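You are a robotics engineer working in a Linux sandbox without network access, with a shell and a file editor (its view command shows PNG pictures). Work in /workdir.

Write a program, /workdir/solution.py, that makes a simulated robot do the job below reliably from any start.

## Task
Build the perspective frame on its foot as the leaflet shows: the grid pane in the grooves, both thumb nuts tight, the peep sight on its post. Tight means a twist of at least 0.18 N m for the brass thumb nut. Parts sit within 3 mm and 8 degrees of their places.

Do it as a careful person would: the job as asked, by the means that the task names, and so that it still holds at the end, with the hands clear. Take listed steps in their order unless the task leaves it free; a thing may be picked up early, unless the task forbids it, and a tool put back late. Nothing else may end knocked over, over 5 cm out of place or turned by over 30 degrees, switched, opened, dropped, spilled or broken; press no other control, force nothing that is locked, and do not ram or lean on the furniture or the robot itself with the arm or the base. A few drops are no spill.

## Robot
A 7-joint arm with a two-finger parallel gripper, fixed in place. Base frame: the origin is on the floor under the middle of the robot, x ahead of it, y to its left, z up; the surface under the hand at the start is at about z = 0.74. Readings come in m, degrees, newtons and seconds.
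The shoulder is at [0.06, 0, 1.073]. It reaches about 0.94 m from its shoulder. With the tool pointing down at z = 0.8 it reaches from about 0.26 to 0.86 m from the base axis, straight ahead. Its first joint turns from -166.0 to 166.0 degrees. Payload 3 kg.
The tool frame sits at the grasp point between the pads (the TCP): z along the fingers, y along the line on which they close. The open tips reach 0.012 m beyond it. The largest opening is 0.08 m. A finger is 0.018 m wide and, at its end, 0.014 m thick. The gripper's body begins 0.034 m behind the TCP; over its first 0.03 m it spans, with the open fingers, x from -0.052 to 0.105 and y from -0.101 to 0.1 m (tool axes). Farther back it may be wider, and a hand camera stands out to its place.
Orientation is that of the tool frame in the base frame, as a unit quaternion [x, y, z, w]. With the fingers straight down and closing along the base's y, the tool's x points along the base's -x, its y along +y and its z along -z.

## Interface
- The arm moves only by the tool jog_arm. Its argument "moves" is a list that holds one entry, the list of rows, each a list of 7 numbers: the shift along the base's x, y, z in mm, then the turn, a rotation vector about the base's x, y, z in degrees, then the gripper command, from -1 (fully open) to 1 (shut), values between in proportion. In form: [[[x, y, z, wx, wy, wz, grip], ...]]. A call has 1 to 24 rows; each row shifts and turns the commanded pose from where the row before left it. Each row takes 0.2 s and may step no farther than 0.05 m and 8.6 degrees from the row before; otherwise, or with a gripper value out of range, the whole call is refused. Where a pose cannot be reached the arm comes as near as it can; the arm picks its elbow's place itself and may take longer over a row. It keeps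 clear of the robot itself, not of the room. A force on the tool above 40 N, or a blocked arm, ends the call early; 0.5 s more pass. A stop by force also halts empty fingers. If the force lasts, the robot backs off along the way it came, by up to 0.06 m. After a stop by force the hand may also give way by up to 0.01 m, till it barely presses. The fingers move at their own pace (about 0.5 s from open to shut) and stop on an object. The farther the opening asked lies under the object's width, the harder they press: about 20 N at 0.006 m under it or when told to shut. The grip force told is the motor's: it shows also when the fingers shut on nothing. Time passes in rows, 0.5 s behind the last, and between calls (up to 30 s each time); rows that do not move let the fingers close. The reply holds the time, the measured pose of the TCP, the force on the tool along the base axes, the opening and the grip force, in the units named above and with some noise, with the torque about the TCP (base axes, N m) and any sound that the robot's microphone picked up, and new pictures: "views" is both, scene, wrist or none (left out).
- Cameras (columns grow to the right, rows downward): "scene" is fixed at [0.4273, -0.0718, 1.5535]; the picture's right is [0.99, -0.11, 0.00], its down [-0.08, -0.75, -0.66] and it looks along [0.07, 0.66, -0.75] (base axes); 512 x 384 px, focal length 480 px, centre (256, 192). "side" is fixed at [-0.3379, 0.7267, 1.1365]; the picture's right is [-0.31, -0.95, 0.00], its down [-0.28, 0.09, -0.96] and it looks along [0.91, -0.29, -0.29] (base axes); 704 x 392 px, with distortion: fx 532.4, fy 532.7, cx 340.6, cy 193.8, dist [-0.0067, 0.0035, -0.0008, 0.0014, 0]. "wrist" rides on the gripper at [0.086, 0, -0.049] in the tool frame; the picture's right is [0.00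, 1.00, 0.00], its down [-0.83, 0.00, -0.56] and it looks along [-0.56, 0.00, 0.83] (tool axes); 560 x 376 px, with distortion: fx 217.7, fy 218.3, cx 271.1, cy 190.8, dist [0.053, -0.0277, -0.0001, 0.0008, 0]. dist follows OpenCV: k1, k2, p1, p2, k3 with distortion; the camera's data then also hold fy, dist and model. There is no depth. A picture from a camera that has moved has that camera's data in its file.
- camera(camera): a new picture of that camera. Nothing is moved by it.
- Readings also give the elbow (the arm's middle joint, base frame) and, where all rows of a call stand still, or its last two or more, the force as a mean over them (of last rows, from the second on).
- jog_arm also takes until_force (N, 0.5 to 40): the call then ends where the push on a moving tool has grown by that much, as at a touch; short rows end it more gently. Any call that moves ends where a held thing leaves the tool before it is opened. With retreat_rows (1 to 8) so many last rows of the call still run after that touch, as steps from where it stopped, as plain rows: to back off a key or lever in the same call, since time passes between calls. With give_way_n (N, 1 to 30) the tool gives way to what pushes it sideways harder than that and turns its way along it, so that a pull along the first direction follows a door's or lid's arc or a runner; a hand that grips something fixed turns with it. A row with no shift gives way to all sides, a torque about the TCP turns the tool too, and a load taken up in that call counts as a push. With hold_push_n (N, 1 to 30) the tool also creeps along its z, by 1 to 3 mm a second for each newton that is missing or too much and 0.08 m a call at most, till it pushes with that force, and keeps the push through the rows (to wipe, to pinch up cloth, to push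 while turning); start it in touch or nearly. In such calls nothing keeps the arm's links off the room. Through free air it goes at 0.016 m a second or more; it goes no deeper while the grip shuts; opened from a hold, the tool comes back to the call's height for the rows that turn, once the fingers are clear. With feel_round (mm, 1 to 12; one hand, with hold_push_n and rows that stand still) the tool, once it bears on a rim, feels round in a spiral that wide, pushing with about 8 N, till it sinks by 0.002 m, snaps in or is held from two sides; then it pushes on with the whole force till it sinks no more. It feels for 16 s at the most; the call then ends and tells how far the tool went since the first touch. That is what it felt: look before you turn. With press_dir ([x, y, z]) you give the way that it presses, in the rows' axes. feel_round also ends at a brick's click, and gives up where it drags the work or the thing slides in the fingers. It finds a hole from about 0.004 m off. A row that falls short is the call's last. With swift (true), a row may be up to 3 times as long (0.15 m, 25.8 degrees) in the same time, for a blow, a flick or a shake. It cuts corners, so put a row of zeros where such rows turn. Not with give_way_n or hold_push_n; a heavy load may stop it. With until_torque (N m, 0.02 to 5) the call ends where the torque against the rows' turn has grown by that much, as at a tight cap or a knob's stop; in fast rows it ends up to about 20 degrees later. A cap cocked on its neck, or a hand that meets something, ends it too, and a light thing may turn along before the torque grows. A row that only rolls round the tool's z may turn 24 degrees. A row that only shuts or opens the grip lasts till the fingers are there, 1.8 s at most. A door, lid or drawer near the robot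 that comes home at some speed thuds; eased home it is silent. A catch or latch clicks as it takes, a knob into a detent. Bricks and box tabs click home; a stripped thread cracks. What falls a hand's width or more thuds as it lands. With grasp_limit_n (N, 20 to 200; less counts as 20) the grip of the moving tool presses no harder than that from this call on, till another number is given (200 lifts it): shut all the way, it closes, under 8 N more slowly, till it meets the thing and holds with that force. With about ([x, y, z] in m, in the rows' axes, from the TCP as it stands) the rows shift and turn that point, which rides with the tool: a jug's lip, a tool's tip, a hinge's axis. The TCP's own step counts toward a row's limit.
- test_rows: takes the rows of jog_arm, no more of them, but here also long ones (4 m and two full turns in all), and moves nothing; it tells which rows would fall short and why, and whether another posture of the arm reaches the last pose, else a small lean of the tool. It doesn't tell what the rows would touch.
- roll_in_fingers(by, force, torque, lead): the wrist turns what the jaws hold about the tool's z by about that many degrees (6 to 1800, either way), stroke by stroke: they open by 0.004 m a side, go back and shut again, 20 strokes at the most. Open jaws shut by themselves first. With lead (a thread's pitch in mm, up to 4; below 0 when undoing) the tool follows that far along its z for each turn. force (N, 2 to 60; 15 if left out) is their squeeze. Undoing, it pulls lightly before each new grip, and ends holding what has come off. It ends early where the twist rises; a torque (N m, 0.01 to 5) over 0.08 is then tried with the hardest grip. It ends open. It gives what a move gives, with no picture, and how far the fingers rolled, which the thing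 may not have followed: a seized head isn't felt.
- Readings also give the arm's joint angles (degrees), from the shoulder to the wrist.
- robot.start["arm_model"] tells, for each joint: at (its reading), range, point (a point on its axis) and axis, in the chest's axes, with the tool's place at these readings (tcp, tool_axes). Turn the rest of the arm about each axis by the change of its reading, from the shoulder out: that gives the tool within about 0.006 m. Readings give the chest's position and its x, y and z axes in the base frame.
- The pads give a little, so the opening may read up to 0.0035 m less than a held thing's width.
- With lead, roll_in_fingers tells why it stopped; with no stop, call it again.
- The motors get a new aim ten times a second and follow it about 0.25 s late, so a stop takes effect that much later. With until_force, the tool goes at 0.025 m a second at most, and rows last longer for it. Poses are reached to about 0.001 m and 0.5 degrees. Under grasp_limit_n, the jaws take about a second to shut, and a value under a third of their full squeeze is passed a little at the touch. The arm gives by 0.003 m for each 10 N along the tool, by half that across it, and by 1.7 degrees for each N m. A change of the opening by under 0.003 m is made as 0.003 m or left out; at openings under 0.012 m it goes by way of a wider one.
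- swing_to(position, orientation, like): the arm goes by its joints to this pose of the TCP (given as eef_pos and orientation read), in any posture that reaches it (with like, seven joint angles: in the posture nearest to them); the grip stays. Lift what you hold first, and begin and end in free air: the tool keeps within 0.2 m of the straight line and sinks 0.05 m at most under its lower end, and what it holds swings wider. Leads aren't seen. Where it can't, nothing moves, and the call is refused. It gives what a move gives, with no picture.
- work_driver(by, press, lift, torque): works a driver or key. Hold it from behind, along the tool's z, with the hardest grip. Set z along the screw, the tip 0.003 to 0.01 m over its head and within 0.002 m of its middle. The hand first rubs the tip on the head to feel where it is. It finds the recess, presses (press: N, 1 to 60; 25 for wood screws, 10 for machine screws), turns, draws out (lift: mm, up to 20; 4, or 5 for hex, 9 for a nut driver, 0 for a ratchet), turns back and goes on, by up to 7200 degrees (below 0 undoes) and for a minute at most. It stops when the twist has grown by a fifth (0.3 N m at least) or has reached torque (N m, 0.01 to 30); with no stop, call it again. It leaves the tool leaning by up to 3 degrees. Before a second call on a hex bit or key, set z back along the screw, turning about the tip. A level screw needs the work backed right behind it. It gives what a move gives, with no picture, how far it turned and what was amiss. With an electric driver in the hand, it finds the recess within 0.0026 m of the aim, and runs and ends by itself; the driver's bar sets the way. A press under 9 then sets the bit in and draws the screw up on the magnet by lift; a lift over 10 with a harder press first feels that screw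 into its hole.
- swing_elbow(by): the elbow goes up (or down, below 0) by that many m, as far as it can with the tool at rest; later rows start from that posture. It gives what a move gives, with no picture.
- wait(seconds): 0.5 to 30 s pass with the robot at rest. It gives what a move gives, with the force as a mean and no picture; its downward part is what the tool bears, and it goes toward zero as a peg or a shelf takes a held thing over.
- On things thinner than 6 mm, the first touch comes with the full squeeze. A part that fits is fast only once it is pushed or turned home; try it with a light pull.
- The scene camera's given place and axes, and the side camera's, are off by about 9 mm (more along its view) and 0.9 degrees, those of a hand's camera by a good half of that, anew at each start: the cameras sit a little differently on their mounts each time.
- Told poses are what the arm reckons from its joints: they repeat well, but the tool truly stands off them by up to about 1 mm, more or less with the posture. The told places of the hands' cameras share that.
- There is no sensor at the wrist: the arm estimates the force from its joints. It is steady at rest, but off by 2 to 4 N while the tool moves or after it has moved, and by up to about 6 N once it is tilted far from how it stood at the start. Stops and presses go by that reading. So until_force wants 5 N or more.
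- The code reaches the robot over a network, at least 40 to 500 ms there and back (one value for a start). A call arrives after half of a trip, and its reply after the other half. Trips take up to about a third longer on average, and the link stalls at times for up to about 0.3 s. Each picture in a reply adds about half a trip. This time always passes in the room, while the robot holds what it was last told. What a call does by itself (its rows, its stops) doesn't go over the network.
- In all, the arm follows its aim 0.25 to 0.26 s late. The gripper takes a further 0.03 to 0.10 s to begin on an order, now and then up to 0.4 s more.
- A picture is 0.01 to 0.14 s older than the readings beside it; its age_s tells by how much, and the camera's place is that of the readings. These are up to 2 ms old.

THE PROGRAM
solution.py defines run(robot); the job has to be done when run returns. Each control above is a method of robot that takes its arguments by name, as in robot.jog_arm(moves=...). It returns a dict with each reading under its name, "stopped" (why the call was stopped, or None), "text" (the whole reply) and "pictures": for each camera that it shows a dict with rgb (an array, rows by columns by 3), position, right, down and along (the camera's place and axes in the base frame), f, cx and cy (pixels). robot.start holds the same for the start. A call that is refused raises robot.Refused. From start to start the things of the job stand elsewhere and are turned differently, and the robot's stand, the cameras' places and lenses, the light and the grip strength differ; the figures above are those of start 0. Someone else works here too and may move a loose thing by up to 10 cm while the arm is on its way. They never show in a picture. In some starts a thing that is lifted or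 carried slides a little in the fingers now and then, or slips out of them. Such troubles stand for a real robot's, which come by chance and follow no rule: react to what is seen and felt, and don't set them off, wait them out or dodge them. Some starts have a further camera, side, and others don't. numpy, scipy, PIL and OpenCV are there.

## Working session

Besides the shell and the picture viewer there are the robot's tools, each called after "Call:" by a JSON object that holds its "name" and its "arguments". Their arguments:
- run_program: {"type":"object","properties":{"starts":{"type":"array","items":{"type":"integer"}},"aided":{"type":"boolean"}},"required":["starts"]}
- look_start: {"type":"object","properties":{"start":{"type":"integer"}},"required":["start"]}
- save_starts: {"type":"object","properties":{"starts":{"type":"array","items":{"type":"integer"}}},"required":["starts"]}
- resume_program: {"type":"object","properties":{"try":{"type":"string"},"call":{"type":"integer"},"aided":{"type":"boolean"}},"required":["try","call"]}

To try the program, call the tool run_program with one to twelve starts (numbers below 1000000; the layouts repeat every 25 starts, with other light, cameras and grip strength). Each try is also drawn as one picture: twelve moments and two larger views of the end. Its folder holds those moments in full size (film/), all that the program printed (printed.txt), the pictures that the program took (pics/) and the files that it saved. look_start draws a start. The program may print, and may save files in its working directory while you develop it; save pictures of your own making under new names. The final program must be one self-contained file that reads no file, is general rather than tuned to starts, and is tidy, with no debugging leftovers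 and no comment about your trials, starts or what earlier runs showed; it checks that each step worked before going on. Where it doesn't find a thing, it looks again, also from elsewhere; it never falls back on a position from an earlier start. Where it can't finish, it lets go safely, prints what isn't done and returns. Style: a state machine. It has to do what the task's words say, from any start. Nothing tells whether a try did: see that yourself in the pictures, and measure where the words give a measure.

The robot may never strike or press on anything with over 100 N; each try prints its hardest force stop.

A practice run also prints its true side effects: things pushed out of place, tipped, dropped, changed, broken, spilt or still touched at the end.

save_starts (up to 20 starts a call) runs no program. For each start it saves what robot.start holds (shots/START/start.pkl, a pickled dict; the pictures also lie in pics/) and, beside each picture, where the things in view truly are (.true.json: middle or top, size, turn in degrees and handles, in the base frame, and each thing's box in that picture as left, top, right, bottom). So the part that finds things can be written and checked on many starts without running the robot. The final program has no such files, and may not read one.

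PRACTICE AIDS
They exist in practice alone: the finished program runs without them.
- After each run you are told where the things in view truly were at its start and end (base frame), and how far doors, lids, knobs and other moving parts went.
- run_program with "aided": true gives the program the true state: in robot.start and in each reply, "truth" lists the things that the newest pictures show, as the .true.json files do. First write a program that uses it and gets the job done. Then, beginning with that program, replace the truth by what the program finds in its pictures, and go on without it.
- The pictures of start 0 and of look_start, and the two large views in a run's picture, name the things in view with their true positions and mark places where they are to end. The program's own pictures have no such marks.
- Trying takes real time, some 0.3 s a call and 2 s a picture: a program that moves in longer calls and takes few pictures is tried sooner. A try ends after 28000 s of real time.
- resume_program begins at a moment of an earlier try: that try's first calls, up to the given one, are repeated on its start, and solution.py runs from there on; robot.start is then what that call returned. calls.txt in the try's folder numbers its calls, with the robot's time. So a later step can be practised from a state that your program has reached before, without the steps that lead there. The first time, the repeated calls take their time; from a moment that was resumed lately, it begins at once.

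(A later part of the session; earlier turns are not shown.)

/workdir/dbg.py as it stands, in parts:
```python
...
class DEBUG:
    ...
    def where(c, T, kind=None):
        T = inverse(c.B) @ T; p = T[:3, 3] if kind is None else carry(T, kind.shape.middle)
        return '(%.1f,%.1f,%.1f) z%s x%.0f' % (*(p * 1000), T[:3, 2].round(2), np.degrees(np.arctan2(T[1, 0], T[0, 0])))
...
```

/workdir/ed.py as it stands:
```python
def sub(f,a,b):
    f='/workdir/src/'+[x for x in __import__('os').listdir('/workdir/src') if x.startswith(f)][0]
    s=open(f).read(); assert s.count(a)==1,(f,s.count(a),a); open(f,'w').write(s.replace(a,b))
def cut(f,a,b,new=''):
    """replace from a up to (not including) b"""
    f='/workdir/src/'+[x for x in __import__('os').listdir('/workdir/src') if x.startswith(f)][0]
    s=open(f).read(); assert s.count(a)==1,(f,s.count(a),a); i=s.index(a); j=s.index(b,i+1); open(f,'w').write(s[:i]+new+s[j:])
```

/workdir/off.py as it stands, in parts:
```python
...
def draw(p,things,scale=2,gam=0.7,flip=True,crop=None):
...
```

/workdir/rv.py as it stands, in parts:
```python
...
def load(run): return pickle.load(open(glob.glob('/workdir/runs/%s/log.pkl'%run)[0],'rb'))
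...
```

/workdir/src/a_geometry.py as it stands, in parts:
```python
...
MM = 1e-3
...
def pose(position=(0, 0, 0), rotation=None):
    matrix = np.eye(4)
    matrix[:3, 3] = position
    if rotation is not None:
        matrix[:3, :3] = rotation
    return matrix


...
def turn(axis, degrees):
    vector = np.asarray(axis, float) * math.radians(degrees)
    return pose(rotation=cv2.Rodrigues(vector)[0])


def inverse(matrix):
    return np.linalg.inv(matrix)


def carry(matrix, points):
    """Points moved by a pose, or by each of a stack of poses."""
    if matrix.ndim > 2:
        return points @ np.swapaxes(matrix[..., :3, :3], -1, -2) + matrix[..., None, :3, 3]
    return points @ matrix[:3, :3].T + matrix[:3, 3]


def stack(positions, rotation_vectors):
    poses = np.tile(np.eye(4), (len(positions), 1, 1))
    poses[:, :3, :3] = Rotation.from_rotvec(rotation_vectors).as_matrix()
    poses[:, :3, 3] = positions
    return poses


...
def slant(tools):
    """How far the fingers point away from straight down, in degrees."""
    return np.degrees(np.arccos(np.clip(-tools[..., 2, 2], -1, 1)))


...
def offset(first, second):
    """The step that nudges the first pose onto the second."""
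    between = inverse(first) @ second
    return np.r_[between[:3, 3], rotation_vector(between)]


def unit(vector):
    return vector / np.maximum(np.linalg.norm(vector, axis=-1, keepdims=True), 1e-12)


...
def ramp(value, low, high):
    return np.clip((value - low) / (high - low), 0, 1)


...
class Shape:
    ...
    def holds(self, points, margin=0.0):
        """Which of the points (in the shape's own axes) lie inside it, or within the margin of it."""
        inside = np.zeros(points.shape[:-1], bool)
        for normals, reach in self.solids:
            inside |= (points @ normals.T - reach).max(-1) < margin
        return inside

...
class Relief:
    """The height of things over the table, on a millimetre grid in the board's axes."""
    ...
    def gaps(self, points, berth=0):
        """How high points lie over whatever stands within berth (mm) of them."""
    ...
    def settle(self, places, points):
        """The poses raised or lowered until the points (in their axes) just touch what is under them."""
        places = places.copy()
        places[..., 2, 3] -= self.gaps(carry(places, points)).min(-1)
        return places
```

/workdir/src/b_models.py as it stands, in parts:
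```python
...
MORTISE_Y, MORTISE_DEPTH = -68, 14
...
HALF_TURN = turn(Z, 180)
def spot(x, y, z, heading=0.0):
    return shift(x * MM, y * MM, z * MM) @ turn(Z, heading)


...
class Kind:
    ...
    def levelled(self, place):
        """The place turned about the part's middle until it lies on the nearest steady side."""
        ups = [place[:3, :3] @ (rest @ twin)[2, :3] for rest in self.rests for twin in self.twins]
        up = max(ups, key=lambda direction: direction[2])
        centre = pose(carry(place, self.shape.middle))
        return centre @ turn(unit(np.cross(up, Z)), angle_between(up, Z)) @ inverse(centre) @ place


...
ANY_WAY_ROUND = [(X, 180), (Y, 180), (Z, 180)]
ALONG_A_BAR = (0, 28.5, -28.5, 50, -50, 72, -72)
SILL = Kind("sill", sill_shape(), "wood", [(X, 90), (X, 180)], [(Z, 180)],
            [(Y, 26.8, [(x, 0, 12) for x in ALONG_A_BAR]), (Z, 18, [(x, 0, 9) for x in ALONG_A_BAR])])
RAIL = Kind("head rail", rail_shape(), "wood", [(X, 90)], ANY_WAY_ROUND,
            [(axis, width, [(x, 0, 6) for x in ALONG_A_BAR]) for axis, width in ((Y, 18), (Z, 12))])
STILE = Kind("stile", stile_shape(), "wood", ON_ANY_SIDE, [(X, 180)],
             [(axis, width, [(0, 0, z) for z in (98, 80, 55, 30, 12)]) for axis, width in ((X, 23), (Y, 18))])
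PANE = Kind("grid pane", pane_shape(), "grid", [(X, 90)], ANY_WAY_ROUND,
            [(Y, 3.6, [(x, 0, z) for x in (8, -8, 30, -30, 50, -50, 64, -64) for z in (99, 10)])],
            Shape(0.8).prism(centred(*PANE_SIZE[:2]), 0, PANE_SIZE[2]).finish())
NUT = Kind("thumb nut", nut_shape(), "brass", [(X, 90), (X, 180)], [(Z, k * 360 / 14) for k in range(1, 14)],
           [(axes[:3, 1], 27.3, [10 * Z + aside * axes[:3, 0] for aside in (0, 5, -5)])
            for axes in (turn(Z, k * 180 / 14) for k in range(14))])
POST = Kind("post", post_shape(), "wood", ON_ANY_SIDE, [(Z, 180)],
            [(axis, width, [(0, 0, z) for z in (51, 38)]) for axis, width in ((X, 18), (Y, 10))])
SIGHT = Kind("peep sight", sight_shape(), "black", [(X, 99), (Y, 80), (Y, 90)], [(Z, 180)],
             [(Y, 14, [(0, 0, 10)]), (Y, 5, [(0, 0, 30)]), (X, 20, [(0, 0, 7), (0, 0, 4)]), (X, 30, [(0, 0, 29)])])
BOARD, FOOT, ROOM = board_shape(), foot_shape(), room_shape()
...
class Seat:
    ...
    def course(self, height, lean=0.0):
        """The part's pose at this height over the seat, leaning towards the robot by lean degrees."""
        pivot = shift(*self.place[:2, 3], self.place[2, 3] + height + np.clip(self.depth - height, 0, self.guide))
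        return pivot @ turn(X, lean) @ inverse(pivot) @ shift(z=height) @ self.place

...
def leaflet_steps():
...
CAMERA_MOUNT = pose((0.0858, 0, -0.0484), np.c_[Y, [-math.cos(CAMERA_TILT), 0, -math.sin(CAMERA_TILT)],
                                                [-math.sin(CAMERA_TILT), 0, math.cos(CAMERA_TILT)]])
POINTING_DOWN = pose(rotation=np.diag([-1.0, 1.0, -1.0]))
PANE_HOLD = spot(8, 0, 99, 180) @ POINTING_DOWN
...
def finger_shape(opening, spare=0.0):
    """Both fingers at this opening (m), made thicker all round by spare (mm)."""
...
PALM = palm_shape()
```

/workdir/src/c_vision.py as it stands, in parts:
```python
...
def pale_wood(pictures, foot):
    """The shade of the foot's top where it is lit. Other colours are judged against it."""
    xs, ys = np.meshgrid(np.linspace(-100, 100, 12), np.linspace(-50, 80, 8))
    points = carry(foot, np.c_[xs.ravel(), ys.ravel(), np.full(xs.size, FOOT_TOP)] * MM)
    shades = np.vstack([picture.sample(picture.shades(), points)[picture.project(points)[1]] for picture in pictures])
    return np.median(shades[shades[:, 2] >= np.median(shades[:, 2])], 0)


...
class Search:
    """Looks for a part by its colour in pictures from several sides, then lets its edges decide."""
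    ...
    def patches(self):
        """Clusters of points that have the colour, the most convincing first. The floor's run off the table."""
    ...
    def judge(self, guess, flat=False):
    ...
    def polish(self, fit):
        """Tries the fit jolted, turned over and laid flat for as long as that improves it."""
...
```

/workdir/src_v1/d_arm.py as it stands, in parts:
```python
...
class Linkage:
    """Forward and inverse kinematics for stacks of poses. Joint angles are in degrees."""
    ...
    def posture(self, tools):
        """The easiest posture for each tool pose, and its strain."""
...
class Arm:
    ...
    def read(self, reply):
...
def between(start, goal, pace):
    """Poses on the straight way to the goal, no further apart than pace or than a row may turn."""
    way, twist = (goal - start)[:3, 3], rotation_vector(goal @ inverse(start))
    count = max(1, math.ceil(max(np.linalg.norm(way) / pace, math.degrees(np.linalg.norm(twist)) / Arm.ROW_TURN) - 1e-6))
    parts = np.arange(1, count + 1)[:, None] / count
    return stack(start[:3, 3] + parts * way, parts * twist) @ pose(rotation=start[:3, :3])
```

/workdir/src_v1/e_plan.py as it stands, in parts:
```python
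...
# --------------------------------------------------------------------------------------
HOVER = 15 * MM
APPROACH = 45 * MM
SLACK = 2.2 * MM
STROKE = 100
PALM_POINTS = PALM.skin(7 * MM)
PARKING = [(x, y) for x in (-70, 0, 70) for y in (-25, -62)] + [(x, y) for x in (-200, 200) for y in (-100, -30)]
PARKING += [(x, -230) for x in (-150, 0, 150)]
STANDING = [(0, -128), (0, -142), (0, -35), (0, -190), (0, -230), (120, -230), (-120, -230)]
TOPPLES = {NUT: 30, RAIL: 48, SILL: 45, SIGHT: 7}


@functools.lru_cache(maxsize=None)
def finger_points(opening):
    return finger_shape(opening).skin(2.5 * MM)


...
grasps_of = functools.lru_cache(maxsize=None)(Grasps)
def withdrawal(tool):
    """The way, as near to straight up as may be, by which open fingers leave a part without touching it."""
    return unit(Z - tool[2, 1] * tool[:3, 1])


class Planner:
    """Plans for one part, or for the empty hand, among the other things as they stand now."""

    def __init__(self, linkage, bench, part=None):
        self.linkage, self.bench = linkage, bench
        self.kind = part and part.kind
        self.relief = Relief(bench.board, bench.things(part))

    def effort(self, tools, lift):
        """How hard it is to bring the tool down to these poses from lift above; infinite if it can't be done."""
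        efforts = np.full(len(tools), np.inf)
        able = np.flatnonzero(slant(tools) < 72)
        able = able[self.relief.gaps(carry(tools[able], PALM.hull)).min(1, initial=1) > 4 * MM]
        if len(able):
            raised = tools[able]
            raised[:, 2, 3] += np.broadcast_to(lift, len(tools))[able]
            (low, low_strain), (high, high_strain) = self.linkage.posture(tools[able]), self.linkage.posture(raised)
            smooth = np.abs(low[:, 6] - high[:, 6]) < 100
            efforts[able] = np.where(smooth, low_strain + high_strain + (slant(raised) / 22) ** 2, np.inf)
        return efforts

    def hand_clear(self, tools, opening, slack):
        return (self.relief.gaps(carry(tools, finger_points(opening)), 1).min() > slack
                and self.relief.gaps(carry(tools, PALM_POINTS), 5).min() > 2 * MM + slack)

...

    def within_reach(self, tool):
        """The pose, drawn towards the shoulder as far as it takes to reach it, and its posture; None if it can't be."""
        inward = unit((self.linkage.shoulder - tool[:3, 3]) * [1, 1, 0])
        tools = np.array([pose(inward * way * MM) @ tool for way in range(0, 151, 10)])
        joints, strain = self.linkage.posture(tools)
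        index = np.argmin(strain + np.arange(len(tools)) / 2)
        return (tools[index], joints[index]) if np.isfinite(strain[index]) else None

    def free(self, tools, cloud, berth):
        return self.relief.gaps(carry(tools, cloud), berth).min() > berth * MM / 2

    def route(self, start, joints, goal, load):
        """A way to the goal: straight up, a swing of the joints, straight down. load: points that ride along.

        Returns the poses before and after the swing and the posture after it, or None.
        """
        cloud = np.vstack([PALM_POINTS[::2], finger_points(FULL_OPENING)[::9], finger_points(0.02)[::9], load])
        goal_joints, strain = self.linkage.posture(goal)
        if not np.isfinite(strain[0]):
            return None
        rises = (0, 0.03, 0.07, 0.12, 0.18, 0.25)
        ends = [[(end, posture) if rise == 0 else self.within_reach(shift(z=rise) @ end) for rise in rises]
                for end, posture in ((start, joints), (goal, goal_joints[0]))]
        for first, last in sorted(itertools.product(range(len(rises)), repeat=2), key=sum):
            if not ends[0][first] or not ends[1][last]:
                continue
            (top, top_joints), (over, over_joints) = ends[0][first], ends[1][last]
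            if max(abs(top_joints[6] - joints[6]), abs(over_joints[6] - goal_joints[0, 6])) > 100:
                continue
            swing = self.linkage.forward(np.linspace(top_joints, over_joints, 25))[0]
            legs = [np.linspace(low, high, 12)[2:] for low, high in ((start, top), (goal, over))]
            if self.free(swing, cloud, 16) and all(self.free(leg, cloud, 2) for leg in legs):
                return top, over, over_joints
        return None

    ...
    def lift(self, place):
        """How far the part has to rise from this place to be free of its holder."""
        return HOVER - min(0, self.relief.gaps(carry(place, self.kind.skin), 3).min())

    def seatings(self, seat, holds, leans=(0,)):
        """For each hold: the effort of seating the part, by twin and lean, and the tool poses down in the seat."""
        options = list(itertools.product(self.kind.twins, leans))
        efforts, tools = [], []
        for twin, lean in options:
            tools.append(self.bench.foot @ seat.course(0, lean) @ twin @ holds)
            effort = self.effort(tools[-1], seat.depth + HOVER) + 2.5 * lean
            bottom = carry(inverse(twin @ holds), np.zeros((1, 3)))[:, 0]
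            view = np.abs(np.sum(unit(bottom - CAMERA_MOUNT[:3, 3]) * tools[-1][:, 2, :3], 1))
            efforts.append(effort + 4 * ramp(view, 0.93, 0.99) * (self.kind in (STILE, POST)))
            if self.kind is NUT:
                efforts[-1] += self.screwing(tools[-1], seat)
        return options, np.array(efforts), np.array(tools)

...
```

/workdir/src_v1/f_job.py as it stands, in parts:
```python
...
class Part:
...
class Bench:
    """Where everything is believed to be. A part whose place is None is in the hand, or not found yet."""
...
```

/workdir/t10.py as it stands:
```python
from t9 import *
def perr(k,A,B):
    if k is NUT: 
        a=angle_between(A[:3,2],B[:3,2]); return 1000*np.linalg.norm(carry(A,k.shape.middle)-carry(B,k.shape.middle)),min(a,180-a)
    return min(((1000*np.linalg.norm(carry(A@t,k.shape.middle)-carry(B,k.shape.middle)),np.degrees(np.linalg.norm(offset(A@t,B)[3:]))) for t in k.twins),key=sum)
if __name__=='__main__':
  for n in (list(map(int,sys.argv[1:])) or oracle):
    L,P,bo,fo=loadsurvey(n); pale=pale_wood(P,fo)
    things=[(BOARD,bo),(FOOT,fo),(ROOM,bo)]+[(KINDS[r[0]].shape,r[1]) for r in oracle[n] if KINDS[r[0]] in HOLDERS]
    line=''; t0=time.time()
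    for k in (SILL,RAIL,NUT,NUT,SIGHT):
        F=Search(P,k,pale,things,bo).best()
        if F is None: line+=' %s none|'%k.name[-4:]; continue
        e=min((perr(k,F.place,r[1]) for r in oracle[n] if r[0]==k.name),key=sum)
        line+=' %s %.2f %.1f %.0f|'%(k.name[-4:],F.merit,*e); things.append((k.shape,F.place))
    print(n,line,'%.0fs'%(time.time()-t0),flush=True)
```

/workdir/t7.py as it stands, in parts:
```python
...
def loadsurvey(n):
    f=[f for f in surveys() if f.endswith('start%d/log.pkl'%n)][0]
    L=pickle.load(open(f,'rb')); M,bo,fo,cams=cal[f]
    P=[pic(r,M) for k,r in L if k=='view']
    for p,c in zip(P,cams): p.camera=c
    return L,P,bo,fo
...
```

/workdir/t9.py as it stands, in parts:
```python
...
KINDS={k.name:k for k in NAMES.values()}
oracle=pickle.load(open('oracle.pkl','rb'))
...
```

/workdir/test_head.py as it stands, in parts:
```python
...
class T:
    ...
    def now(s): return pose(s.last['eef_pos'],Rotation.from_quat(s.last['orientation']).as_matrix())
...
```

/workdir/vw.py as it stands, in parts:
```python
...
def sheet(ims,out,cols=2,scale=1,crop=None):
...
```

```bash
cd /workdir && cat > t20.py <<'EOF'
from t10 import *
out={}
for n in oracle:
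    L,P,bo,fo=loadsurvey(n); pale=pale_wood(P,fo); res=[]
    for r in oracle[n]:
        k=KINDS[r[0]]; T=r[1]
        if k in (NUT,SILL,RAIL,SIGHT):
            things=[(BOARD,bo),(FOOT,fo),(ROOM,bo)]+[(KINDS[q[0]].shape,q[1]) for q in oracle[n] if q is not r]
            S=Search(P,k,pale,things,bo); F=S.polish(S.judge(T))
            if F.merit>0.5: T=F.place
            else: print(n,k.name,'weak',F.merit)
        else: T=k.levelled(T)
        res.append((r[0],T,r[2],r[3]))
    out[n]=res
pickle.dump(out,open('oracle.pkl','wb'))
EOF
cp oracle.pkl oracle_old.pkl; python t20.py > /tmp/t20.txt 2>&1 &
cat > e1.py <<'EOF'
from ed import *
cut('e','HOVER = 15 * MM','@functools.lru_cache(maxsize=None)\ndef finger_points','''HOVER = 15 * MM
APPROACH = 45 * MM
SAG = 25 * MM
SLACKS = (2.2 * MM, 1.2 * MM, 0.3 * MM)
STROKE = 100
DETOUR = 45
PALM_POINTS = PALM.skin(7 * MM)
PARKING = [(x, y) for x in (-70, 0, 70) for y in (-25, -62)] + [(x, y) for x in (-200, 200) for y in (-100, -30)]
PARKING += [(x, -230) for x in (-150, 0, 150)] + [(-85, -80), (0, -82), (85, -80)]
STANDING = [(0, -128), (0, -142), (0, -35), (0, -190), (0, -230), (120, -230), (-120, -230)]


''')
cut('e','class Planner:','    def effort(','''class Planner:
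    """Plans the way of one part to its seat, or of the empty hand, among the other things as they stand now."""

    def __init__(self, linkage, bench, part=None, seat=None):
        self.linkage, self.bench, self.seat = linkage, bench, seat
        self.kind = part and part.kind
        self.relief = Relief(bench.board, bench.things(part))
        self.slack = SLACKS[0]

''')
cut('e','    def hand_clear(','    def within_reach(','''    def hand_clear(self, tools, opening):
        return (self.relief.gaps(carry(tools, finger_points(opening)), 1).min() > self.slack
                and self.relief.gaps(carry(tools, PALM_POINTS), 5).min() > 2 * MM + self.slack)

    def open_to(self, tool, place, width, spares=(18, 12, 7)):
        """The opening with which the hand can come to, or leave, the part at this place; None if there is none."""
        way = np.array([pose(withdrawal(tool) * back * MM) @ tool for back in (0, 8, 18, 30, 45)])
        skin = None
        for spare in spares:
            opening = round(width + spare * MM, 3)
            if self.hand_clear(way[::2], opening):
                if skin is None:
                    skin = carry(inverse(way) @ place, self.kind.skin).reshape(-1, 3)
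                    skin = skin[(skin[:, 2] < 15 * MM) & (np.abs(skin[:, 1]) < 0.11)]
                    if PALM.holds(skin, 2 * MM).any():
                        return None
                if not finger_shape(opening).holds(skin, 1.5 * MM).any():
                    return opening
        return None

''')
sub('e','''            if self.free(swing, cloud, 16) and all(self.free(leg, cloud, 2) for leg in legs):''',
'''            sagging = self.relief.gaps(carry(swing, load), 16).min(initial=SAG) < SAG
            if not sagging and self.free(swing, cloud, 16) and all(self.free(leg, cloud, 2) for leg in legs):''')
s=open('src/e_plan.py').read(); i=s.index('    def seatings(')
s=s[:i]+'''    def seatings(self, holds):
        """For each hold: the effort of seating the part, by twin and lean, and the tool poses down in the seat."""
        seat = self.seat
        options = list(itertools.product(self.kind.twins, (0, 1.5, 3, 4.5, 6, 7.5) if seat.guide else (0,)))
        efforts, tools = [], []
        for twin, lean in options:
            tools.append(self.bench.foot @ seat.course(0, lean) @ twin @ holds)
            effort = self.screwing(tools[-1]) if self.kind is NUT else np.full(len(holds), 2.5 * lean)
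            able = np.isfinite(effort)
            effort[able] += self.effort(tools[-1][able], seat.depth + HOVER)
            bottom = carry(inverse(twin @ holds), np.zeros((1, 3)))[:, 0]
            view = np.abs(np.sum(unit(bottom - CAMERA_MOUNT[:3, 3]) * tools[-1][:, 2, :3], 1))
            efforts.append(effort + 4 * ramp(view, 0.93, 0.99) * (self.kind in (STILE, POST)))
        return options, np.array(efforts), np.array(tools)

    def screwing(self, tools):
        """What it adds that a nut can be turned from these poses: about the tool's axis if that is within reach."""
        axis = self.bench.foot @ self.seat.place
        centred_on_rod = np.linalg.norm((tools - axis)[:, :2, 3], axis=1) < 1.5 * MM
        if self.effort(axis @ POINTING_DOWN @ np.array([np.eye(4), HALF_TURN]), 0.03).min() < 6:
            return np.where(centred_on_rod & (slant(tools) < 4), 0, np.inf)
        efforts = np.where(slant(tools) < 33, 0, np.inf)
        efforts[efforts == 0] = self.effort(axis @ turn(Z, -STROKE) @ inverse(axis) @ tools[efforts == 0], 0)
        return efforts

    def seating(self, hold, width, joints=None):
        """The easiest way, from these joint angles, to seat a part held like this: (twin, lean, opening), or None."""
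        options, efforts, tools = self.seatings(hold[None])
        if joints is not None:
            efforts[:, 0] += np.abs(self.linkage.posture(tools[:, 0])[0][:, 6] - joints[6]) / 120
        for index in np.argsort(efforts[:, 0])[:np.isfinite(efforts).sum()]:
            opening = self.open_to(tools[index, 0], tools[index, 0] @ inverse(hold), width, (10, 7, 15))
            if opening:
                return (*options[index], opening)
        return None

    @functools.cached_property
    def seating_efforts(self):
        """The least effort of seating the part with each of its grasps, not counting close shaves."""
        return self.seatings(grasps_of(self.kind).poses)[1].min(0)

    def pickings(self, place, further, rolls=(4, 8, 13)):
        """Ways to pick the part up at this place, easiest first: (effort, grasp number, tool pose, opening).

        further is what each grasp will cost afterwards. The jaws may stand askew to the part by the rolls.
        """
        grasps = grasps_of(self.kind)
        useful = np.flatnonzero(np.isfinite(further))
        rolls = [0, *rolls, *np.negative(rolls)]
        tools = np.vstack([place @ grasps.poses[useful] @ turn(X, roll) for roll in rolls])
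        efforts = np.ravel([(grasps.costs + further)[useful] + abs(roll) for roll in rolls])
        closed = np.tile(grasps.widths[useful], len(rolls))[:, None, None] / 2 * np.sign(FINGER_TIPS) * Y
        efforts[self.relief.gaps(carry(tools, FINGER_TIPS + closed)).min(1) < self.slack] = np.inf
        able = np.isfinite(efforts)
        efforts[able] += self.effort(tools[able], max(APPROACH, self.lift(place)))
        for index in np.argsort(efforts)[:min(600, np.isfinite(efforts).sum())]:
            number = useful[index % len(useful)]
            opening = further[number] < np.inf and self.open_to(tools[index], place, grasps.widths[number])
            if opening:
                yield efforts[index], number, tools[index], opening

    def direct_picking(self, place):
        """The easiest picking from which the part can go straight to its seat, or None."""
        grasps, efforts = grasps_of(self.kind), self.seating_efforts
        for picking in self.pickings(place, efforts):
            number = picking[1]
            if self.seating(grasps.poses[number], grasps.widths[number]):
                return picking
            efforts[number] = np.inf
        return None

    @functools.cached_property
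    def parking_places(self):
        """Steady poses of the part on free, level patches."""
        places = np.array([self.bench.board @ spot(x, y, 0, heading) @ rest @ pose(-self.kind.shape.middle)
                           for x, y in PARKING for heading in range(0, 360, 30) for rest in self.kind.rests])
        places = self.relief.settle(places, self.kind.skin)
        points = carry(places, self.kind.skin)
        floor = points[..., 2].min(1, keepdims=True)
        level = np.abs(points[..., 2] - self.relief.gaps(points, 10) - floor).max(1) < 1 * MM
        level &= np.mean(np.abs(points[..., 2] - self.relief.gaps(points) - floor) < 1 * MM, 1) > 0.9
        beside_mortise = np.linalg.norm(carry(inverse(self.bench.foot), points)[..., :2] - [0, MORTISE_Y * MM], axis=2).min(1)
        return places[level & ((beside_mortise > 15 * MM) | (self.kind in (SILL, RAIL)))]

    def detour(self, places):
        """What it costs to go on from places that are not the last stop: more, the further from upright they are."""
        upright = np.max([(places @ twin)[..., 2, 2] for twin in self.kind.twins], 0)
        return DETOUR * (2 - upright)

    @functools.cached_property
    def promise(self):
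        """Roughly what it costs to take the part to its seat from each parking place."""
        grasps, places = grasps_of(self.kind), self.parking_places
        costs = self.seating_efforts + grasps.costs
        best = np.argsort(costs)[:np.isfinite(costs).sum()]
        best = best[::1 + len(best) // 150]
        tools = (places[:, None] @ grasps.poses[best]).reshape(-1, 4, 4)
        efforts = self.effort(tools, HOVER)
        efforts[self.relief.gaps(carry(tools, finger_shape(0.04).hull)).min(1) < 1 * MM] = np.inf
        direct = (efforts.reshape(len(places), -1) + costs[best]).min(1, initial=np.inf)
        return np.where(direct < DETOUR, direct, self.detour(places))

    def parkings(self, hold, width):
        """Ways to set down a part that is held like this, easiest first: (effort, place number, tool pose, opening).

        A part that will topple onto its place may be let go leaning, and then a little above it.
        """
        places, hull = self.parking_places, self.kind.shape.hull
        axes = places[:, :3, 0] if self.kind in (SILL, RAIL) else unit(places[:, :3, :3] @ hold[:3, 1] * [1, 1, 0])
        centres = stack(carry(places, self.kind.shape.middle[None])[:, 0], 0 * axes)
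        tips = np.arange(-75, 76, 7.5)
        poses = np.array([centres @ stack(0 * axes, axes * math.radians(tip)) @ inverse(centres) @ places for tip in tips])
        heights = centres[:, 2, 3] - carry(poses, hull)[..., 2].min(-1)
        halves = [np.minimum.accumulate(np.diff(half, axis=0) > 0)[1:] for half in (heights[10::-1], heights[10:])]
        edge = np.zeros((1, len(places)), bool)
        tip, number = np.nonzero(np.vstack([edge, halves[0][::-1], ~edge, halves[1], edge]))
        tools = self.relief.settle(poses[tip, number], hull) @ hold
        hand = np.vstack([finger_shape(round(width + 7 * MM, 3)).hull, PALM.hull])
        drops = np.maximum(0, np.max([2.5, 7] * np.array(MM) - np.transpose(
            [self.relief.gaps(carry(tools, points), 5).min(1) for points in np.split(hand, [-len(PALM.hull)])]), 1))
        tools[:, 2, 3] += drops
        squat = np.minimum(halves[0][3], halves[1][3])[number]
        efforts = np.where(drops <= 25 * MM * squat, drops / (1.2 * MM), np.inf) + self.promise[number] + np.abs(tips[tip]) / 10
        able = np.isfinite(efforts)
        efforts[able] += self.effort(tools[able], APPROACH)
        for index in np.argsort(efforts)[:min(60, np.isfinite(efforts).sum())]:
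            opening = self.open_to(tools[index], tools[index] @ inverse(hold), width, (12, 7))
            if opening:
                yield efforts[index], number[index], tools[index], opening

    def parking(self, hold, width):
        """The easiest way to set the part down where it can be taken on from: (effort, place, tool pose, opening)."""
        for _ in range(8):
            effort, number, tool, opening = next(self.parkings(hold, width), (None,) * 4)
            if effort is None:
                break
            place = self.parking_places[number]
            if self.promise[number] >= DETOUR or self.direct_picking(place):
                return effort, place, tool, opening
            self.promise[number] = self.detour(place)
        return None

    def standing(self, hold):
        """The easiest place to stand the pane on its edge while the hand goes from this hold to the middle, or None."""
        places = np.array([self.bench.board @ spot(x, y, 0, heading) for x, y in STANDING for heading in (0, 180)])
        places = self.relief.settle(places, PANE.skin)
        edge = carry(places, np.outer(np.linspace(-100, 100, 50), X) * MM)
        level = np.maximum(np.abs(self.relief.gaps(edge, 8)), np.abs(self.relief.gaps(edge))).max(1) < 1 * MM
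        efforts = self.effort(places @ hold, APPROACH) + self.effort(places @ PANE_HOLD, APPROACH)
        for index in np.argsort(efforts + np.linspace(0, 3, len(places)))[:np.isfinite(efforts).sum()]:
            if level[index] and self.hand_clear(between(places[index] @ hold, places[index] @ PANE_HOLD, 0.02), 0.02):
                return places[index]
        return None

    def indirect_picking(self, place, to_beat):
        """The easiest picking that leads on by way of a parking place, if it takes less effort than to_beat."""
        grasps, best, tried = grasps_of(self.kind), None, []
        for effort, number, tool, opening in self.pickings(place, np.zeros(len(grasps.poses)), (4, 8, 13, 20, 28)):
            if to_beat < effort + 12 or len(tried) == 24:
                break
            hold = grasps.poses[number]
            shown = [(twin @ hold)[:3, :3] for twin in self.kind.twins]
            if all(np.abs(shown - other).max((1, 2)).min() > 0.1 for other in tried):
                tried.append(hold[:3, :3])
                parking = self.parking(hold, grasps.widths[number])
                if parking and effort + parking[0] + 8 < to_beat:
                    to_beat = effort + parking[0] + 8
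                    best = to_beat, number, tool, opening
                    DEBUG.via = parking  # DEBUG
        return best

    def picking(self, place, may_park):
        """The easiest picking that leads to the seat, with as much room round the fingers as can be had."""
        for self.slack in SLACKS:
            best = self.direct_picking(place)
            if may_park:
                best = self.indirect_picking(place, best[0] if best else np.inf) or best
            if best:
                return best
        return None
'''
open('src/e_plan.py','w').write(s)
sub('e','PALM_POINTS = PALM.skin(7 * MM)\n','PALM_POINTS = PALM.skin(7 * MM)\nFINGER_TIPS = np.array(list(itertools.product((9, -9), (3.5, -3.5, 17.5, -17.5), (12,)))) * MM\n')
sub('a','''        return points @ np.swapaxes(matrix[..., :3, :3], -1, -2) + matrix[..., None, :3, 3]''','''        return points @ np.swapaxes(matrix[..., :3, :3], -1, -2) + matrix[..., None, :3, 3]''')
EOF
python e1.py; cat > t13.py <<'EOF'
from t10 import *
def desc(bo,T):
    T=inverse(bo)@T; return '(%.0f,%.0f,%.0f) z%s'%(*(T[:3,3]*1000),T[:3,2].round(2))
def chain(lk,b,p,seat,verbose=True):
    out=''
    for step in range(4):
        t0=time.time(); pl=Planner(lk,b,p,seat); DEBUG.via=None; r=pl.picking(p.place,p.kind is not PANE); G=grasps_of(p.kind)
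        if r is None: return out+' NONE %.0fs'%(time.time()-t0),999
        h,w=G.poses[r[1]],G.widths[r[1]]
        out+=' [%.0f s%.1f g%s w%.0f sl%.0f roll%.0f %.0fs'%(r[0],pl.slack*1000,(h[:3,3]*1000).round(),w*1000,slant(r[2]),np.degrees(offset(p.place@h,r[2])[3]),time.time()-t0)
        pl.slack=SLACKS[-1]; s=pl.seating(h,w) if DEBUG.via is None else None
        if s: return out+' seat lean %.1f sl%.0f]'%(s[1],slant(b.foot@seat.course(0,s[1])@s[0]@h)),r[0]
        k=pl.parking(h,w)
        if k is None: return out+' NOPARK',999
        out+=' park %s sl%.0f tip%.0f dz%.0f]'%(desc(b.board,k[1]),slant(k[2]),np.degrees(np.linalg.norm(offset(k[1],k[2]@inverse(h))[3:])),pl.relief.gaps(carry(k[2]@inverse(h),p.kind.shape.hull)).min()*1000); p.place=k[1]
    return out+' LOOP',999
if __name__=='__main__':
  for n in (list(map(int,sys.argv[1:])) or oracle):
    L,P,bo,fo=loadsurvey(n); lk=Linkage(L[0][1]); b=Bench(); b.board,b.foot=bo,fo; b.parts=[]
    for r in oracle[n]: p=Part(KINDS[r[0]]); p.place=r[1]; b.parts.append(p)
    for seat in leaflet_steps():
        ps=[p for p in b.parts if p.kind is seat.kind and not p.seat]
        if not ps: continue
        p=min(ps,key=lambda p:np.linalg.norm(p.place[:3,3]-lk.shoulder))
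        o,e=chain(lk,b,p,seat)
        if e>float(os.environ.get('E',8)) or 'park' in o: print(n,seat.name[4:16],o,flush=True)
        p.place=fo@seat.place; p.seat=seat
EOF
wait; cat /tmp/t20.txt; E=0 python t13.py 121
```

```text
123 thumb nut weak 0.0
121 sill  [1 s2.2 g[28.  0. 15.] w27 sl0 roll0 1s seat lean 0.0 sl0]
121 right stile  [1 s2.2 g[  0.   0. 101.] w18 sl0 roll0 1s seat lean 0.0 sl0]
121 left stile  [5 s2.2 g[  0.  -1. 101.] w23 sl22 roll0 0s seat lean 0.0 sl23]
121 grid pane  [6 s2.2 g[-50.   0.  99.] w4 sl15 roll0 1s seat lean 0.0 sl15]
121 head rail  [2 s2.2 g[28.  0. 15.] w18 sl0 roll-0 1s seat lean 0.0 sl0]
121 right thumb   [13 s2.2 g[ 0.  0. 19.] w27 sl50 roll-4 1s seat lean 0.0 sl0]
121 left thumb n  [146 s1.2 g[ 0. -0.  1.] w27 sl0 roll0 1s park (-200,-30,26) z[-0.  0. -1.] sl0 tip0 dz1] [146 s0.3 g[ 0. -0.  1.] w27 sl0 roll-0 1s park (-200,-30,26) z[-0.  0. -1.] sl0 tip0 dz1] [146 s0.3 g[ 0. -0.  1.] w27 sl0 roll-0 1s park (-200,-30,26) z[-0.  0. -1.] sl0 tip0 dz1] [146 s0.3 g[ 0. -0.  1.] w27 sl0 roll-0 1s park (-200,-30,26) z[-0.  0. -1.] sl0 tip0 dz1] LOOP
121 post  [0 s2.2 g[ 0.  0. 41.] w10 sl0 roll-0 0s seat lean 0.0 sl0]
121 peep sight  [11 s2.2 g[-2.  0. 32.] w5 sl35 roll-0 0s seat lean 0.0 sl45]
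```

```bash
cd /workdir && cat > e1.py <<'EOF'
from ed import *
sub('b','[10 * Z + aside * axes[:3, 0] for aside in (0, 5, -5)]','[z * Z + aside * axes[:3, 0] for z in (10, 4) for aside in (0, 5, -5)]')
cut('e','    def indirect_picking(','    def picking(','''    def indirect_picking(self, place, to_beat):
        """The easiest picking that leads on by way of a parking place, if it takes less effort than to_beat."""
        grasps, best = grasps_of(self.kind), None
        further = np.zeros(len(grasps.poses))
        for _ in range(30):
            effort, number, tool, opening = next(self.pickings(place, further, (4, 8, 13, 20, 28)), (np.inf,) * 4)
            if to_beat <= effort + 12:
                break
            parking = self.parking(grasps.poses[number], grasps.widths[number])
            if parking and effort + parking[0] + 8 < to_beat:
                to_beat = effort + parking[0] + 8
                best = to_beat, number, tool, opening
                DEBUG.via = parking  # DEBUG
            for twin in self.kind.twins:
                further[np.abs(grasps.poses - twin @ grasps.poses[number])[:, :3, :3].max((1, 2)) < 0.24] = np.inf
        return best

''')
EOF
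python e1.py; E=0 python t13.py 121 | grep "thumb"
```

```text
121 right thumb   [13 s2.2 g[ 0.  0. 19.] w27 sl50 roll-4 2s seat lean 0.0 sl0]
121 left thumb n  [146 s2.2 g[ 5.  1. -2.] w27 sl0 roll-0 2s park (-85,-80,51) z[-0.  0. -1.] sl0 tip0 dz0] [66 s2.2 g[-0.  2. -1.] w27 sl53 roll8 2s park (85,-80,37) z[ 0. -0.  1.] sl60 tip67 dz23] [2 s2.2 g[ 0.  0. 16.] w27 sl0 roll-0 1s seat lean 0.0 sl0]
```

```bash
cd /workdir && cat > e1.py <<'EOF'
from ed import *
cut('e','''        places, hull = self.parking_places''','''        able = np.isfinite(efforts)
        efforts[able] += self.effort(tools[able], APPROACH)''','''        places, hull = self.parking_places, self.kind.shape.hull
        if self.kind is NUT:
            hold = turn(Z, -math.degrees(math.atan2(hold[1, 1], hold[0, 1]))) @ hold
        axes = places[:, :3, 0] if self.kind in (SILL, RAIL) else unit(places[:, :3, :3] @ hold[:3, 1] * [1, 1, 0])
        centres = stack(carry(places, self.kind.shape.middle[None])[:, 0], 0 * axes)
        tips = np.arange(-80, 81, 5)[:, None]
        poses = np.array([centres @ stack(0 * axes, axes * np.radians(tip)) @ inverse(centres) @ places for tip in tips])
        halves = np.split(np.diff(-carry(poses, hull)[..., 2].min(-1), axis=0) * np.sign(tips[1:] - 1), 2)
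        limits = [5 * np.cumprod(half > 0, 0).sum(0) + 0.1 for half in (halves[0][::-1], halves[1])]
        squat, share = np.minimum(*limits) > 40, np.abs(tips) / np.where(tips < 0, *limits)
        tip, number = np.nonzero(share < np.where(squat, 0.82, 0.3))
        tools = self.relief.settle(poses[tip, number], hull) @ hold
        drops = np.max([np.zeros(len(tools)), 7 * MM - self.relief.gaps(carry(tools, PALM.hull), 5).min(1),
                        2.5 * MM - self.relief.gaps(carry(tools, finger_shape(round(width + 7 * MM, 3)).hull), 2).min(1)], 0)
        tools[:, 2, 3] += drops
        efforts = np.where(drops <= np.where(squat[number], 25, 1) * MM, drops / MM, np.inf)
        efforts += self.promise[number] + 10 * share[tip, number] ** 2
''')
sub('e','''for x, y in PARKING for heading in range(0, 360, 30) for rest in self.kind.rests])''','''for x, y in PARKING for heading in range(0, 360, 30) for rest in self.kind.rests])''')
sub('b','[(X, 90), (X, 180)], [(Z, k * 360','[(Y, 90), (X, 90), (X, -90), (X, 180)], [(Z, k * 360') if 0 else None
sub('b','"brass", [(X, 90), (X, 180)]','"brass", [(X, 90), (X, -90), (X, 180)]')
sub('b','"wood", [(X, 90), (X, 180)], [(Z, 180)]','"wood", [(X, 90), (X, -90), (X, 180)], [(Z, 180)]')
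sub('b','"wood", [(X, 90)], ANY_WAY_ROUND','"wood", [(X, 90), (X, -90), (X, 180)], ANY_WAY_ROUND')
sub('b','[(X, 99), (Y, 80), (Y, 90)]','[(X, 99), (X, -99), (Y, 80), (Y, -80), (Y, 90)]')
EOF
python e1.py; (python t13.py 100 101 102 103 104 105 106 107 108 109 110 111 > /tmp/a.txt 2>&1 & python t13.py 112 113 114 115 116 118 119 120 121 122 123 124 >/tmp/b.txt 2>&1; wait; cat /tmp/a.txt /tmp/b.txt | cut -c1-330)
```

```text
100 peep sight  [108 s2.2 g[0. 6. 2.] w20 sl6 roll0 2s park (-211,-81,21) z[ 0.49 -0.86 -0.16] sl1 tip5 dz-0] [107 s2.2 g[0. 6. 3.] w20 sl1 roll-0 2s park (-81,-43,46) z[ 0.49 -0.86 -0.16] sl1 tip0 dz-0] [107 s2.2 g[0. 6. 3.] w20 sl1 roll-0 1s park (-81,-43,46) z[ 0.49 -0.86 -0.16] sl1 tip0 dz-0] [107 s2.2 g[0. 6. 3.] w20 sl1 ro
101 left thumb n  [14 s2.2 g[ 0. -2. 15.] w27 sl3 roll0 2s park (-85,-80,36) z[ 0. -0.  1.] sl22 tip33 dz-0] [2 s2.2 g[ 0.  0. 16.] w27 sl0 roll0 1s seat lean 0.0 sl0]
102 head rail  [8 s2.2 g[-73.   0.  15.] w18 sl23 roll-0 1s seat lean 0.0 sl7]
102 peep sight  [111 s2.2 g[ 0. -9. 28.] w30 sl2 roll-0 1s park (-211,-81,21) z[ 0.49 -0.86 -0.16] sl4 tip5 dz-0] [107 s2.2 g[ 0. -6.  3.] w20 sl1 roll0 2s park (-211,-11,21) z[ 0.49 -0.86 -0.16] sl1 tip0 dz-0] [107 s2.2 g[ 0. -6.  3.] w20 sl1 roll0 2s park (-211,-11,21) z[ 0.49 -0.86 -0.16] sl1 tip0 dz-0] [107 s2.2 g[ 0. -6.  3
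103 grid pane  [9 s2.2 g[-51.   0. 102.] w4 sl16 roll4 1s seat lean 0.0 sl15]
104 sill  [21 s2.2 g[-70.   0.  21.] w27 sl15 roll0 2s seat lean 7.5 sl17]
104 right stile  [11 s2.2 g[ 0.  0. 80.] w18 sl0 roll0 1s park (-200,-100,12) z[-0. -0.  1.] sl0 tip0 dz0] [3 s2.2 g[  0.   1. 101.] w23 sl15 roll0 0s seat lean 0.0 sl15]
104 grid pane  NONE 1s
104 head rail  [17 s2.2 g[-28.   0.  15.] w18 sl0 roll0 1s seat lean 3.0 sl3]
105 head rail  NONE 1s
105 left thumb n  [14 s2.2 g[ 0.  2. 15.] w27 sl3 roll-0 2s park (-70,-62,36) z[0. 0. 1.] sl22 tip168 dz-0] [2 s2.2 g[ 0.  0. 16.] w27 sl0 roll0 1s seat lean 0.0 sl0]
106 grid pane  [9 s2.2 g[-51.   0. 102.] w4 sl16 roll4 1s seat lean 0.0 sl15]
107 left stile  [8 s2.2 g[  0.  -5. 106.] w23 sl30 roll0 0s seat lean 0.0 sl30]
107 right thumb   [20 s2.2 g[-0. -5. 10.] w27 sl8 roll0 4s park (70,-25,36) z[0. 0. 1.] sl42 tip55 dz-0] [2 s2.2 g[ 0.  0. 16.] w27 sl0 roll0 1s seat lean 0.0 sl0]
108 grid pane  [9 s2.2 g[-51.   0. 102.] w4 sl16 roll4 1s seat lean 0.0 sl15]
109 left stile  [8 s2.2 g[  0.  -3. 103.] w23 sl30 roll-0 0s seat lean 0.0 sl30]
109 right thumb   [14 s2.2 g[ 0.  0. 19.] w27 sl46 roll0 2s seat lean 0.0 sl0]
110 grid pane  [18 s2.2 g[-51.   0. 102.] w4 sl20 roll13 1s seat lean 0.0 sl15]
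110 left thumb n  [13 s2.2 g[ 2. -0. 15.] w27 sl3 roll-0 2s park (-70,-62,36) z[ 0. -0.  1.] sl10 tip104 dz-0] [2 s2.2 g[ 0.  0. 16.] w27 sl0 roll-0 1s seat lean 0.0 sl0]
111 right thumb   [15 s2.2 g[-0.  2. 15.] w27 sl4 roll-0 2s park (-70,-62,36) z[0. 0. 1.] sl22 tip33 dz-0] [2 s2.2 g[ 0.  0. 16.] w27 sl0 roll-0 1s seat lean 0.0 sl0]
112 grid pane  [9 s2.2 g[-51.   0. 102.] w4 sl16 roll4 1s seat lean 0.0 sl15]
112 left thumb n  [13 s2.2 g[ 0. -1. 15.] w27 sl5 roll0 1s park (-200,-30,12) z[-0.  0.  1.] sl7 tip168 dz-0] [2 s2.2 g[ 0.  0. 16.] w27 sl0 roll-0 1s seat lean 0.0 sl0]
112 peep sight  [107 s2.2 g[0. 6. 2.] w20 sl6 roll0 2s park (104,-69,46) z[-0.86 -0.49 -0.16] sl1 tip5 dz-0] [107 s2.2 g[0. 6. 3.] w20 sl1 roll0 1s park (-181,-19,21) z[-0.86 -0.49 -0.16] sl1 tip0 dz-0] [107 s2.2 g[0. 6. 3.] w20 sl1 roll0 1s park (-181,-19,21) z[-0.86 -0.49 -0.16] sl1 tip0 dz-0] [107 s2.2 g[0. 6. 3.] w20 sl1 rol
113 right thumb   [13 s2.2 g[-1. -1. 18.] w27 sl9 roll-0 2s park (-200,-30,12) z[-0. -0.  1.] sl7 tip129 dz-0] [2 s2.2 g[ 0.  0. 16.] w27 sl0 roll0 1s seat lean 0.0 sl0]
114 sill  [19 s2.2 g[-28.   0.  18.] w27 sl0 roll0 2s seat lean 4.5 sl5]
114 right stile  [12 s2.2 g[ 2.  0. 86.] w18 sl15 roll0 1s park (-200,-100,12) z[-0. -0.  1.] sl15 tip0 dz-0] [3 s2.2 g[  0.   1. 101.] w23 sl15 roll0 0s seat lean 0.0 sl15]
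114 left stile  [13 s2.2 g[  0.  -5. 105.] w23 sl38 roll0 0s seat lean 0.0 sl38]
114 grid pane  [42 s2.2 g[-51.   0. 102.] w4 sl20 roll13 1s seat lean 6.0 sl16]
114 head rail  [18 s2.2 g[-72.   0.   9.] w18 sl0 roll0 1s seat lean 3.0 sl3]
115 grid pane  [9 s2.2 g[-51.   0. 102.] w4 sl16 roll4 1s seat lean 0.0 sl15]
115 head rail  NONE 1s
116 left thumb n  [14 s2.2 g[-1.  2. 15.] w27 sl10 roll-0 2s park (-200,-30,12) z[-0. -0.  1.] sl22 tip143 dz-0] [2 s2.2 g[ 0.  0. 16.] w27 sl0 roll0 1s seat lean 0.0 sl0]
118 left stile  [8 s2.2 g[  0.  -5. 106.] w23 sl30 roll0 0s seat lean 0.0 sl30]
120 right thumb   [14 s2.2 g[-0. -0. 17.] w27 sl19 roll0 3s park (-200,-30,12) z[ 0. -0.  1.] sl17 tip24 dz-0] [2 s2.2 g[ 0.  0. 16.] w27 sl0 roll-0 1s seat lean 0.0 sl0]
121 right thumb   [13 s2.2 g[ 0.  0. 19.] w27 sl50 roll-4 1s seat lean 0.0 sl0]
121 left thumb n  [112 s2.2 g[ 2. -0. -2.] w27 sl15 roll0 2s park (-92,-80,50) z[ 1. -0.  0.] sl70 tip77 dz-0] [17 s2.2 g[-0. -5. 10.] w27 sl30 roll-0 5s park (-200,-100,12) z[ 0. -0.  1.] sl20 tip180 dz0] [2 s2.2 g[ 0.  0. 16.] w27 sl0 roll-0 1s seat lean 0.0 sl0]
121 peep sight  [11 s2.2 g[-2.  0. 32.] w5 sl35 roll-0 0s seat lean 0.0 sl45]
122 left stile  [12 s2.2 g[ 0.  1. 83.] w23 sl23 roll-0 1s park (-200,-30,12) z[0. 0. 1.] sl22 tip0 dz-0] [2 s2.2 g[  0.  -0. 101.] w23 sl8 roll-0 1s seat lean 0.0 sl8]
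122 right thumb   [13 s2.2 g[ 1.  2. 12.] w27 sl7 roll-0 1s park (-200,-30,12) z[0. 0. 1.] sl2 tip155 dz-0] [2 s2.2 g[ 0.  0. 16.] w27 sl0 roll0 1s seat lean 0.0 sl0]
122 peep sight  [108 s2.2 g[0. 6. 2.] w20 sl6 roll0 2s park (-211,-81,21) z[ 0.49 -0.86 -0.16] sl1 tip5 dz-0] [107 s2.2 g[0. 6. 3.] w20 sl1 roll-0 2s park (-211,-11,21) z[ 0.49 -0.86 -0.16] sl1 tip0 dz-0] [107 s2.2 g[0. 6. 3.] w20 sl1 roll-0 2s park (-211,-11,21) z[ 0.49 -0.86 -0.16] sl1 tip0 dz-0] [107 s2.2 g[0. 6. 3.] w20 sl1 
123 grid pane  [9 s2.2 g[-51.   0. 102.] w4 sl16 roll4 1s seat lean 0.0 sl15]
123 left thumb n  [20 s2.2 g[-4.  3. 18.] w27 sl29 roll0 2s park (-70,-62,36) z[0. 0. 1.] sl15 tip129 dz-0] [2 s2.2 g[ 0.  0. 16.] w27 sl0 roll0 1s seat lean 0.0 sl0]
```

```bash
cd /workdir && cat > e1.py <<'EOF'
from ed import *
cut('e','''        for self.slack in SLACKS:
            best = self.direct''','''            if best:
                return best
        return None
''','''        for bound, self.slack in itertools.product((2 * DETOUR, np.inf), SLACKS):
            best = self.direct_picking(place)
            if may_park:
                best = self.indirect_picking(place, best[0] if best else bound) or best
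''')
EOF
python e1.py; python t13.py 100 102 | grep sight | cut -c1-400; python - <<'EOF'
import json,glob
f=glob.glob('/workdir/shots/4/pics/*scene*.true.json')[0]
d=json.load(open(f)); 
for t in (d if isinstance(d,list) else d.get('things',d)):
    if 'board' in t['name'] or 'foot' in t['name']: print(t)
EOF
cat > t19.py <<'EOF'
from t10 import *
ims=[]
for n in (105,115):
    L,P,bo,fo=loadsurvey(n); DEBUG.B=bo
    o=[r[1] for r in oracle[n] if r[0]=='head rail'][0]; print(DEBUG.where(o,RAIL))
    ims+=[draw(P[i],[(RAIL.shape,o)],1.3) for i in (1,2)]
sheet(ims,'v/a.png',2)
EOF
python t19.py
```

```text
100 peep sight  [32 s1.2 g[0. 8. 8.] w20 sl39 roll0 3s seat lean 0.0 sl60]
102 peep sight  [111 s2.2 g[ 0. -9. 28.] w30 sl2 roll-0 2s park (-211,-81,21) z[ 0.49 -0.86 -0.16] sl4 tip5 dz-0] [107 s2.2 g[ 0. -6.  3.] w20 sl1 roll0 4s park (-211,-11,21) z[ 0.49 -0.86 -0.16] sl1 tip0 dz-0] [107 s2.2 g[ 0. -6.  3.] w20 sl1 roll0 4s park (-211,-11,21) z[ 0.49 -0.86 -0.16] sl1 tip0 dz-0] [107 s2.2 g[ 0. -6.  3.] w20 sl1 roll0 4s park (-211,-11,21) z[ 0.49 -0.86 -0.16] sl1 tip0 d
(-178.6,-169.1,8.8) z[ 0.01 -1.    0.  ] x-179
(-323.4,102.3,18.1) z[ 0.  0. -1.] x-177
```

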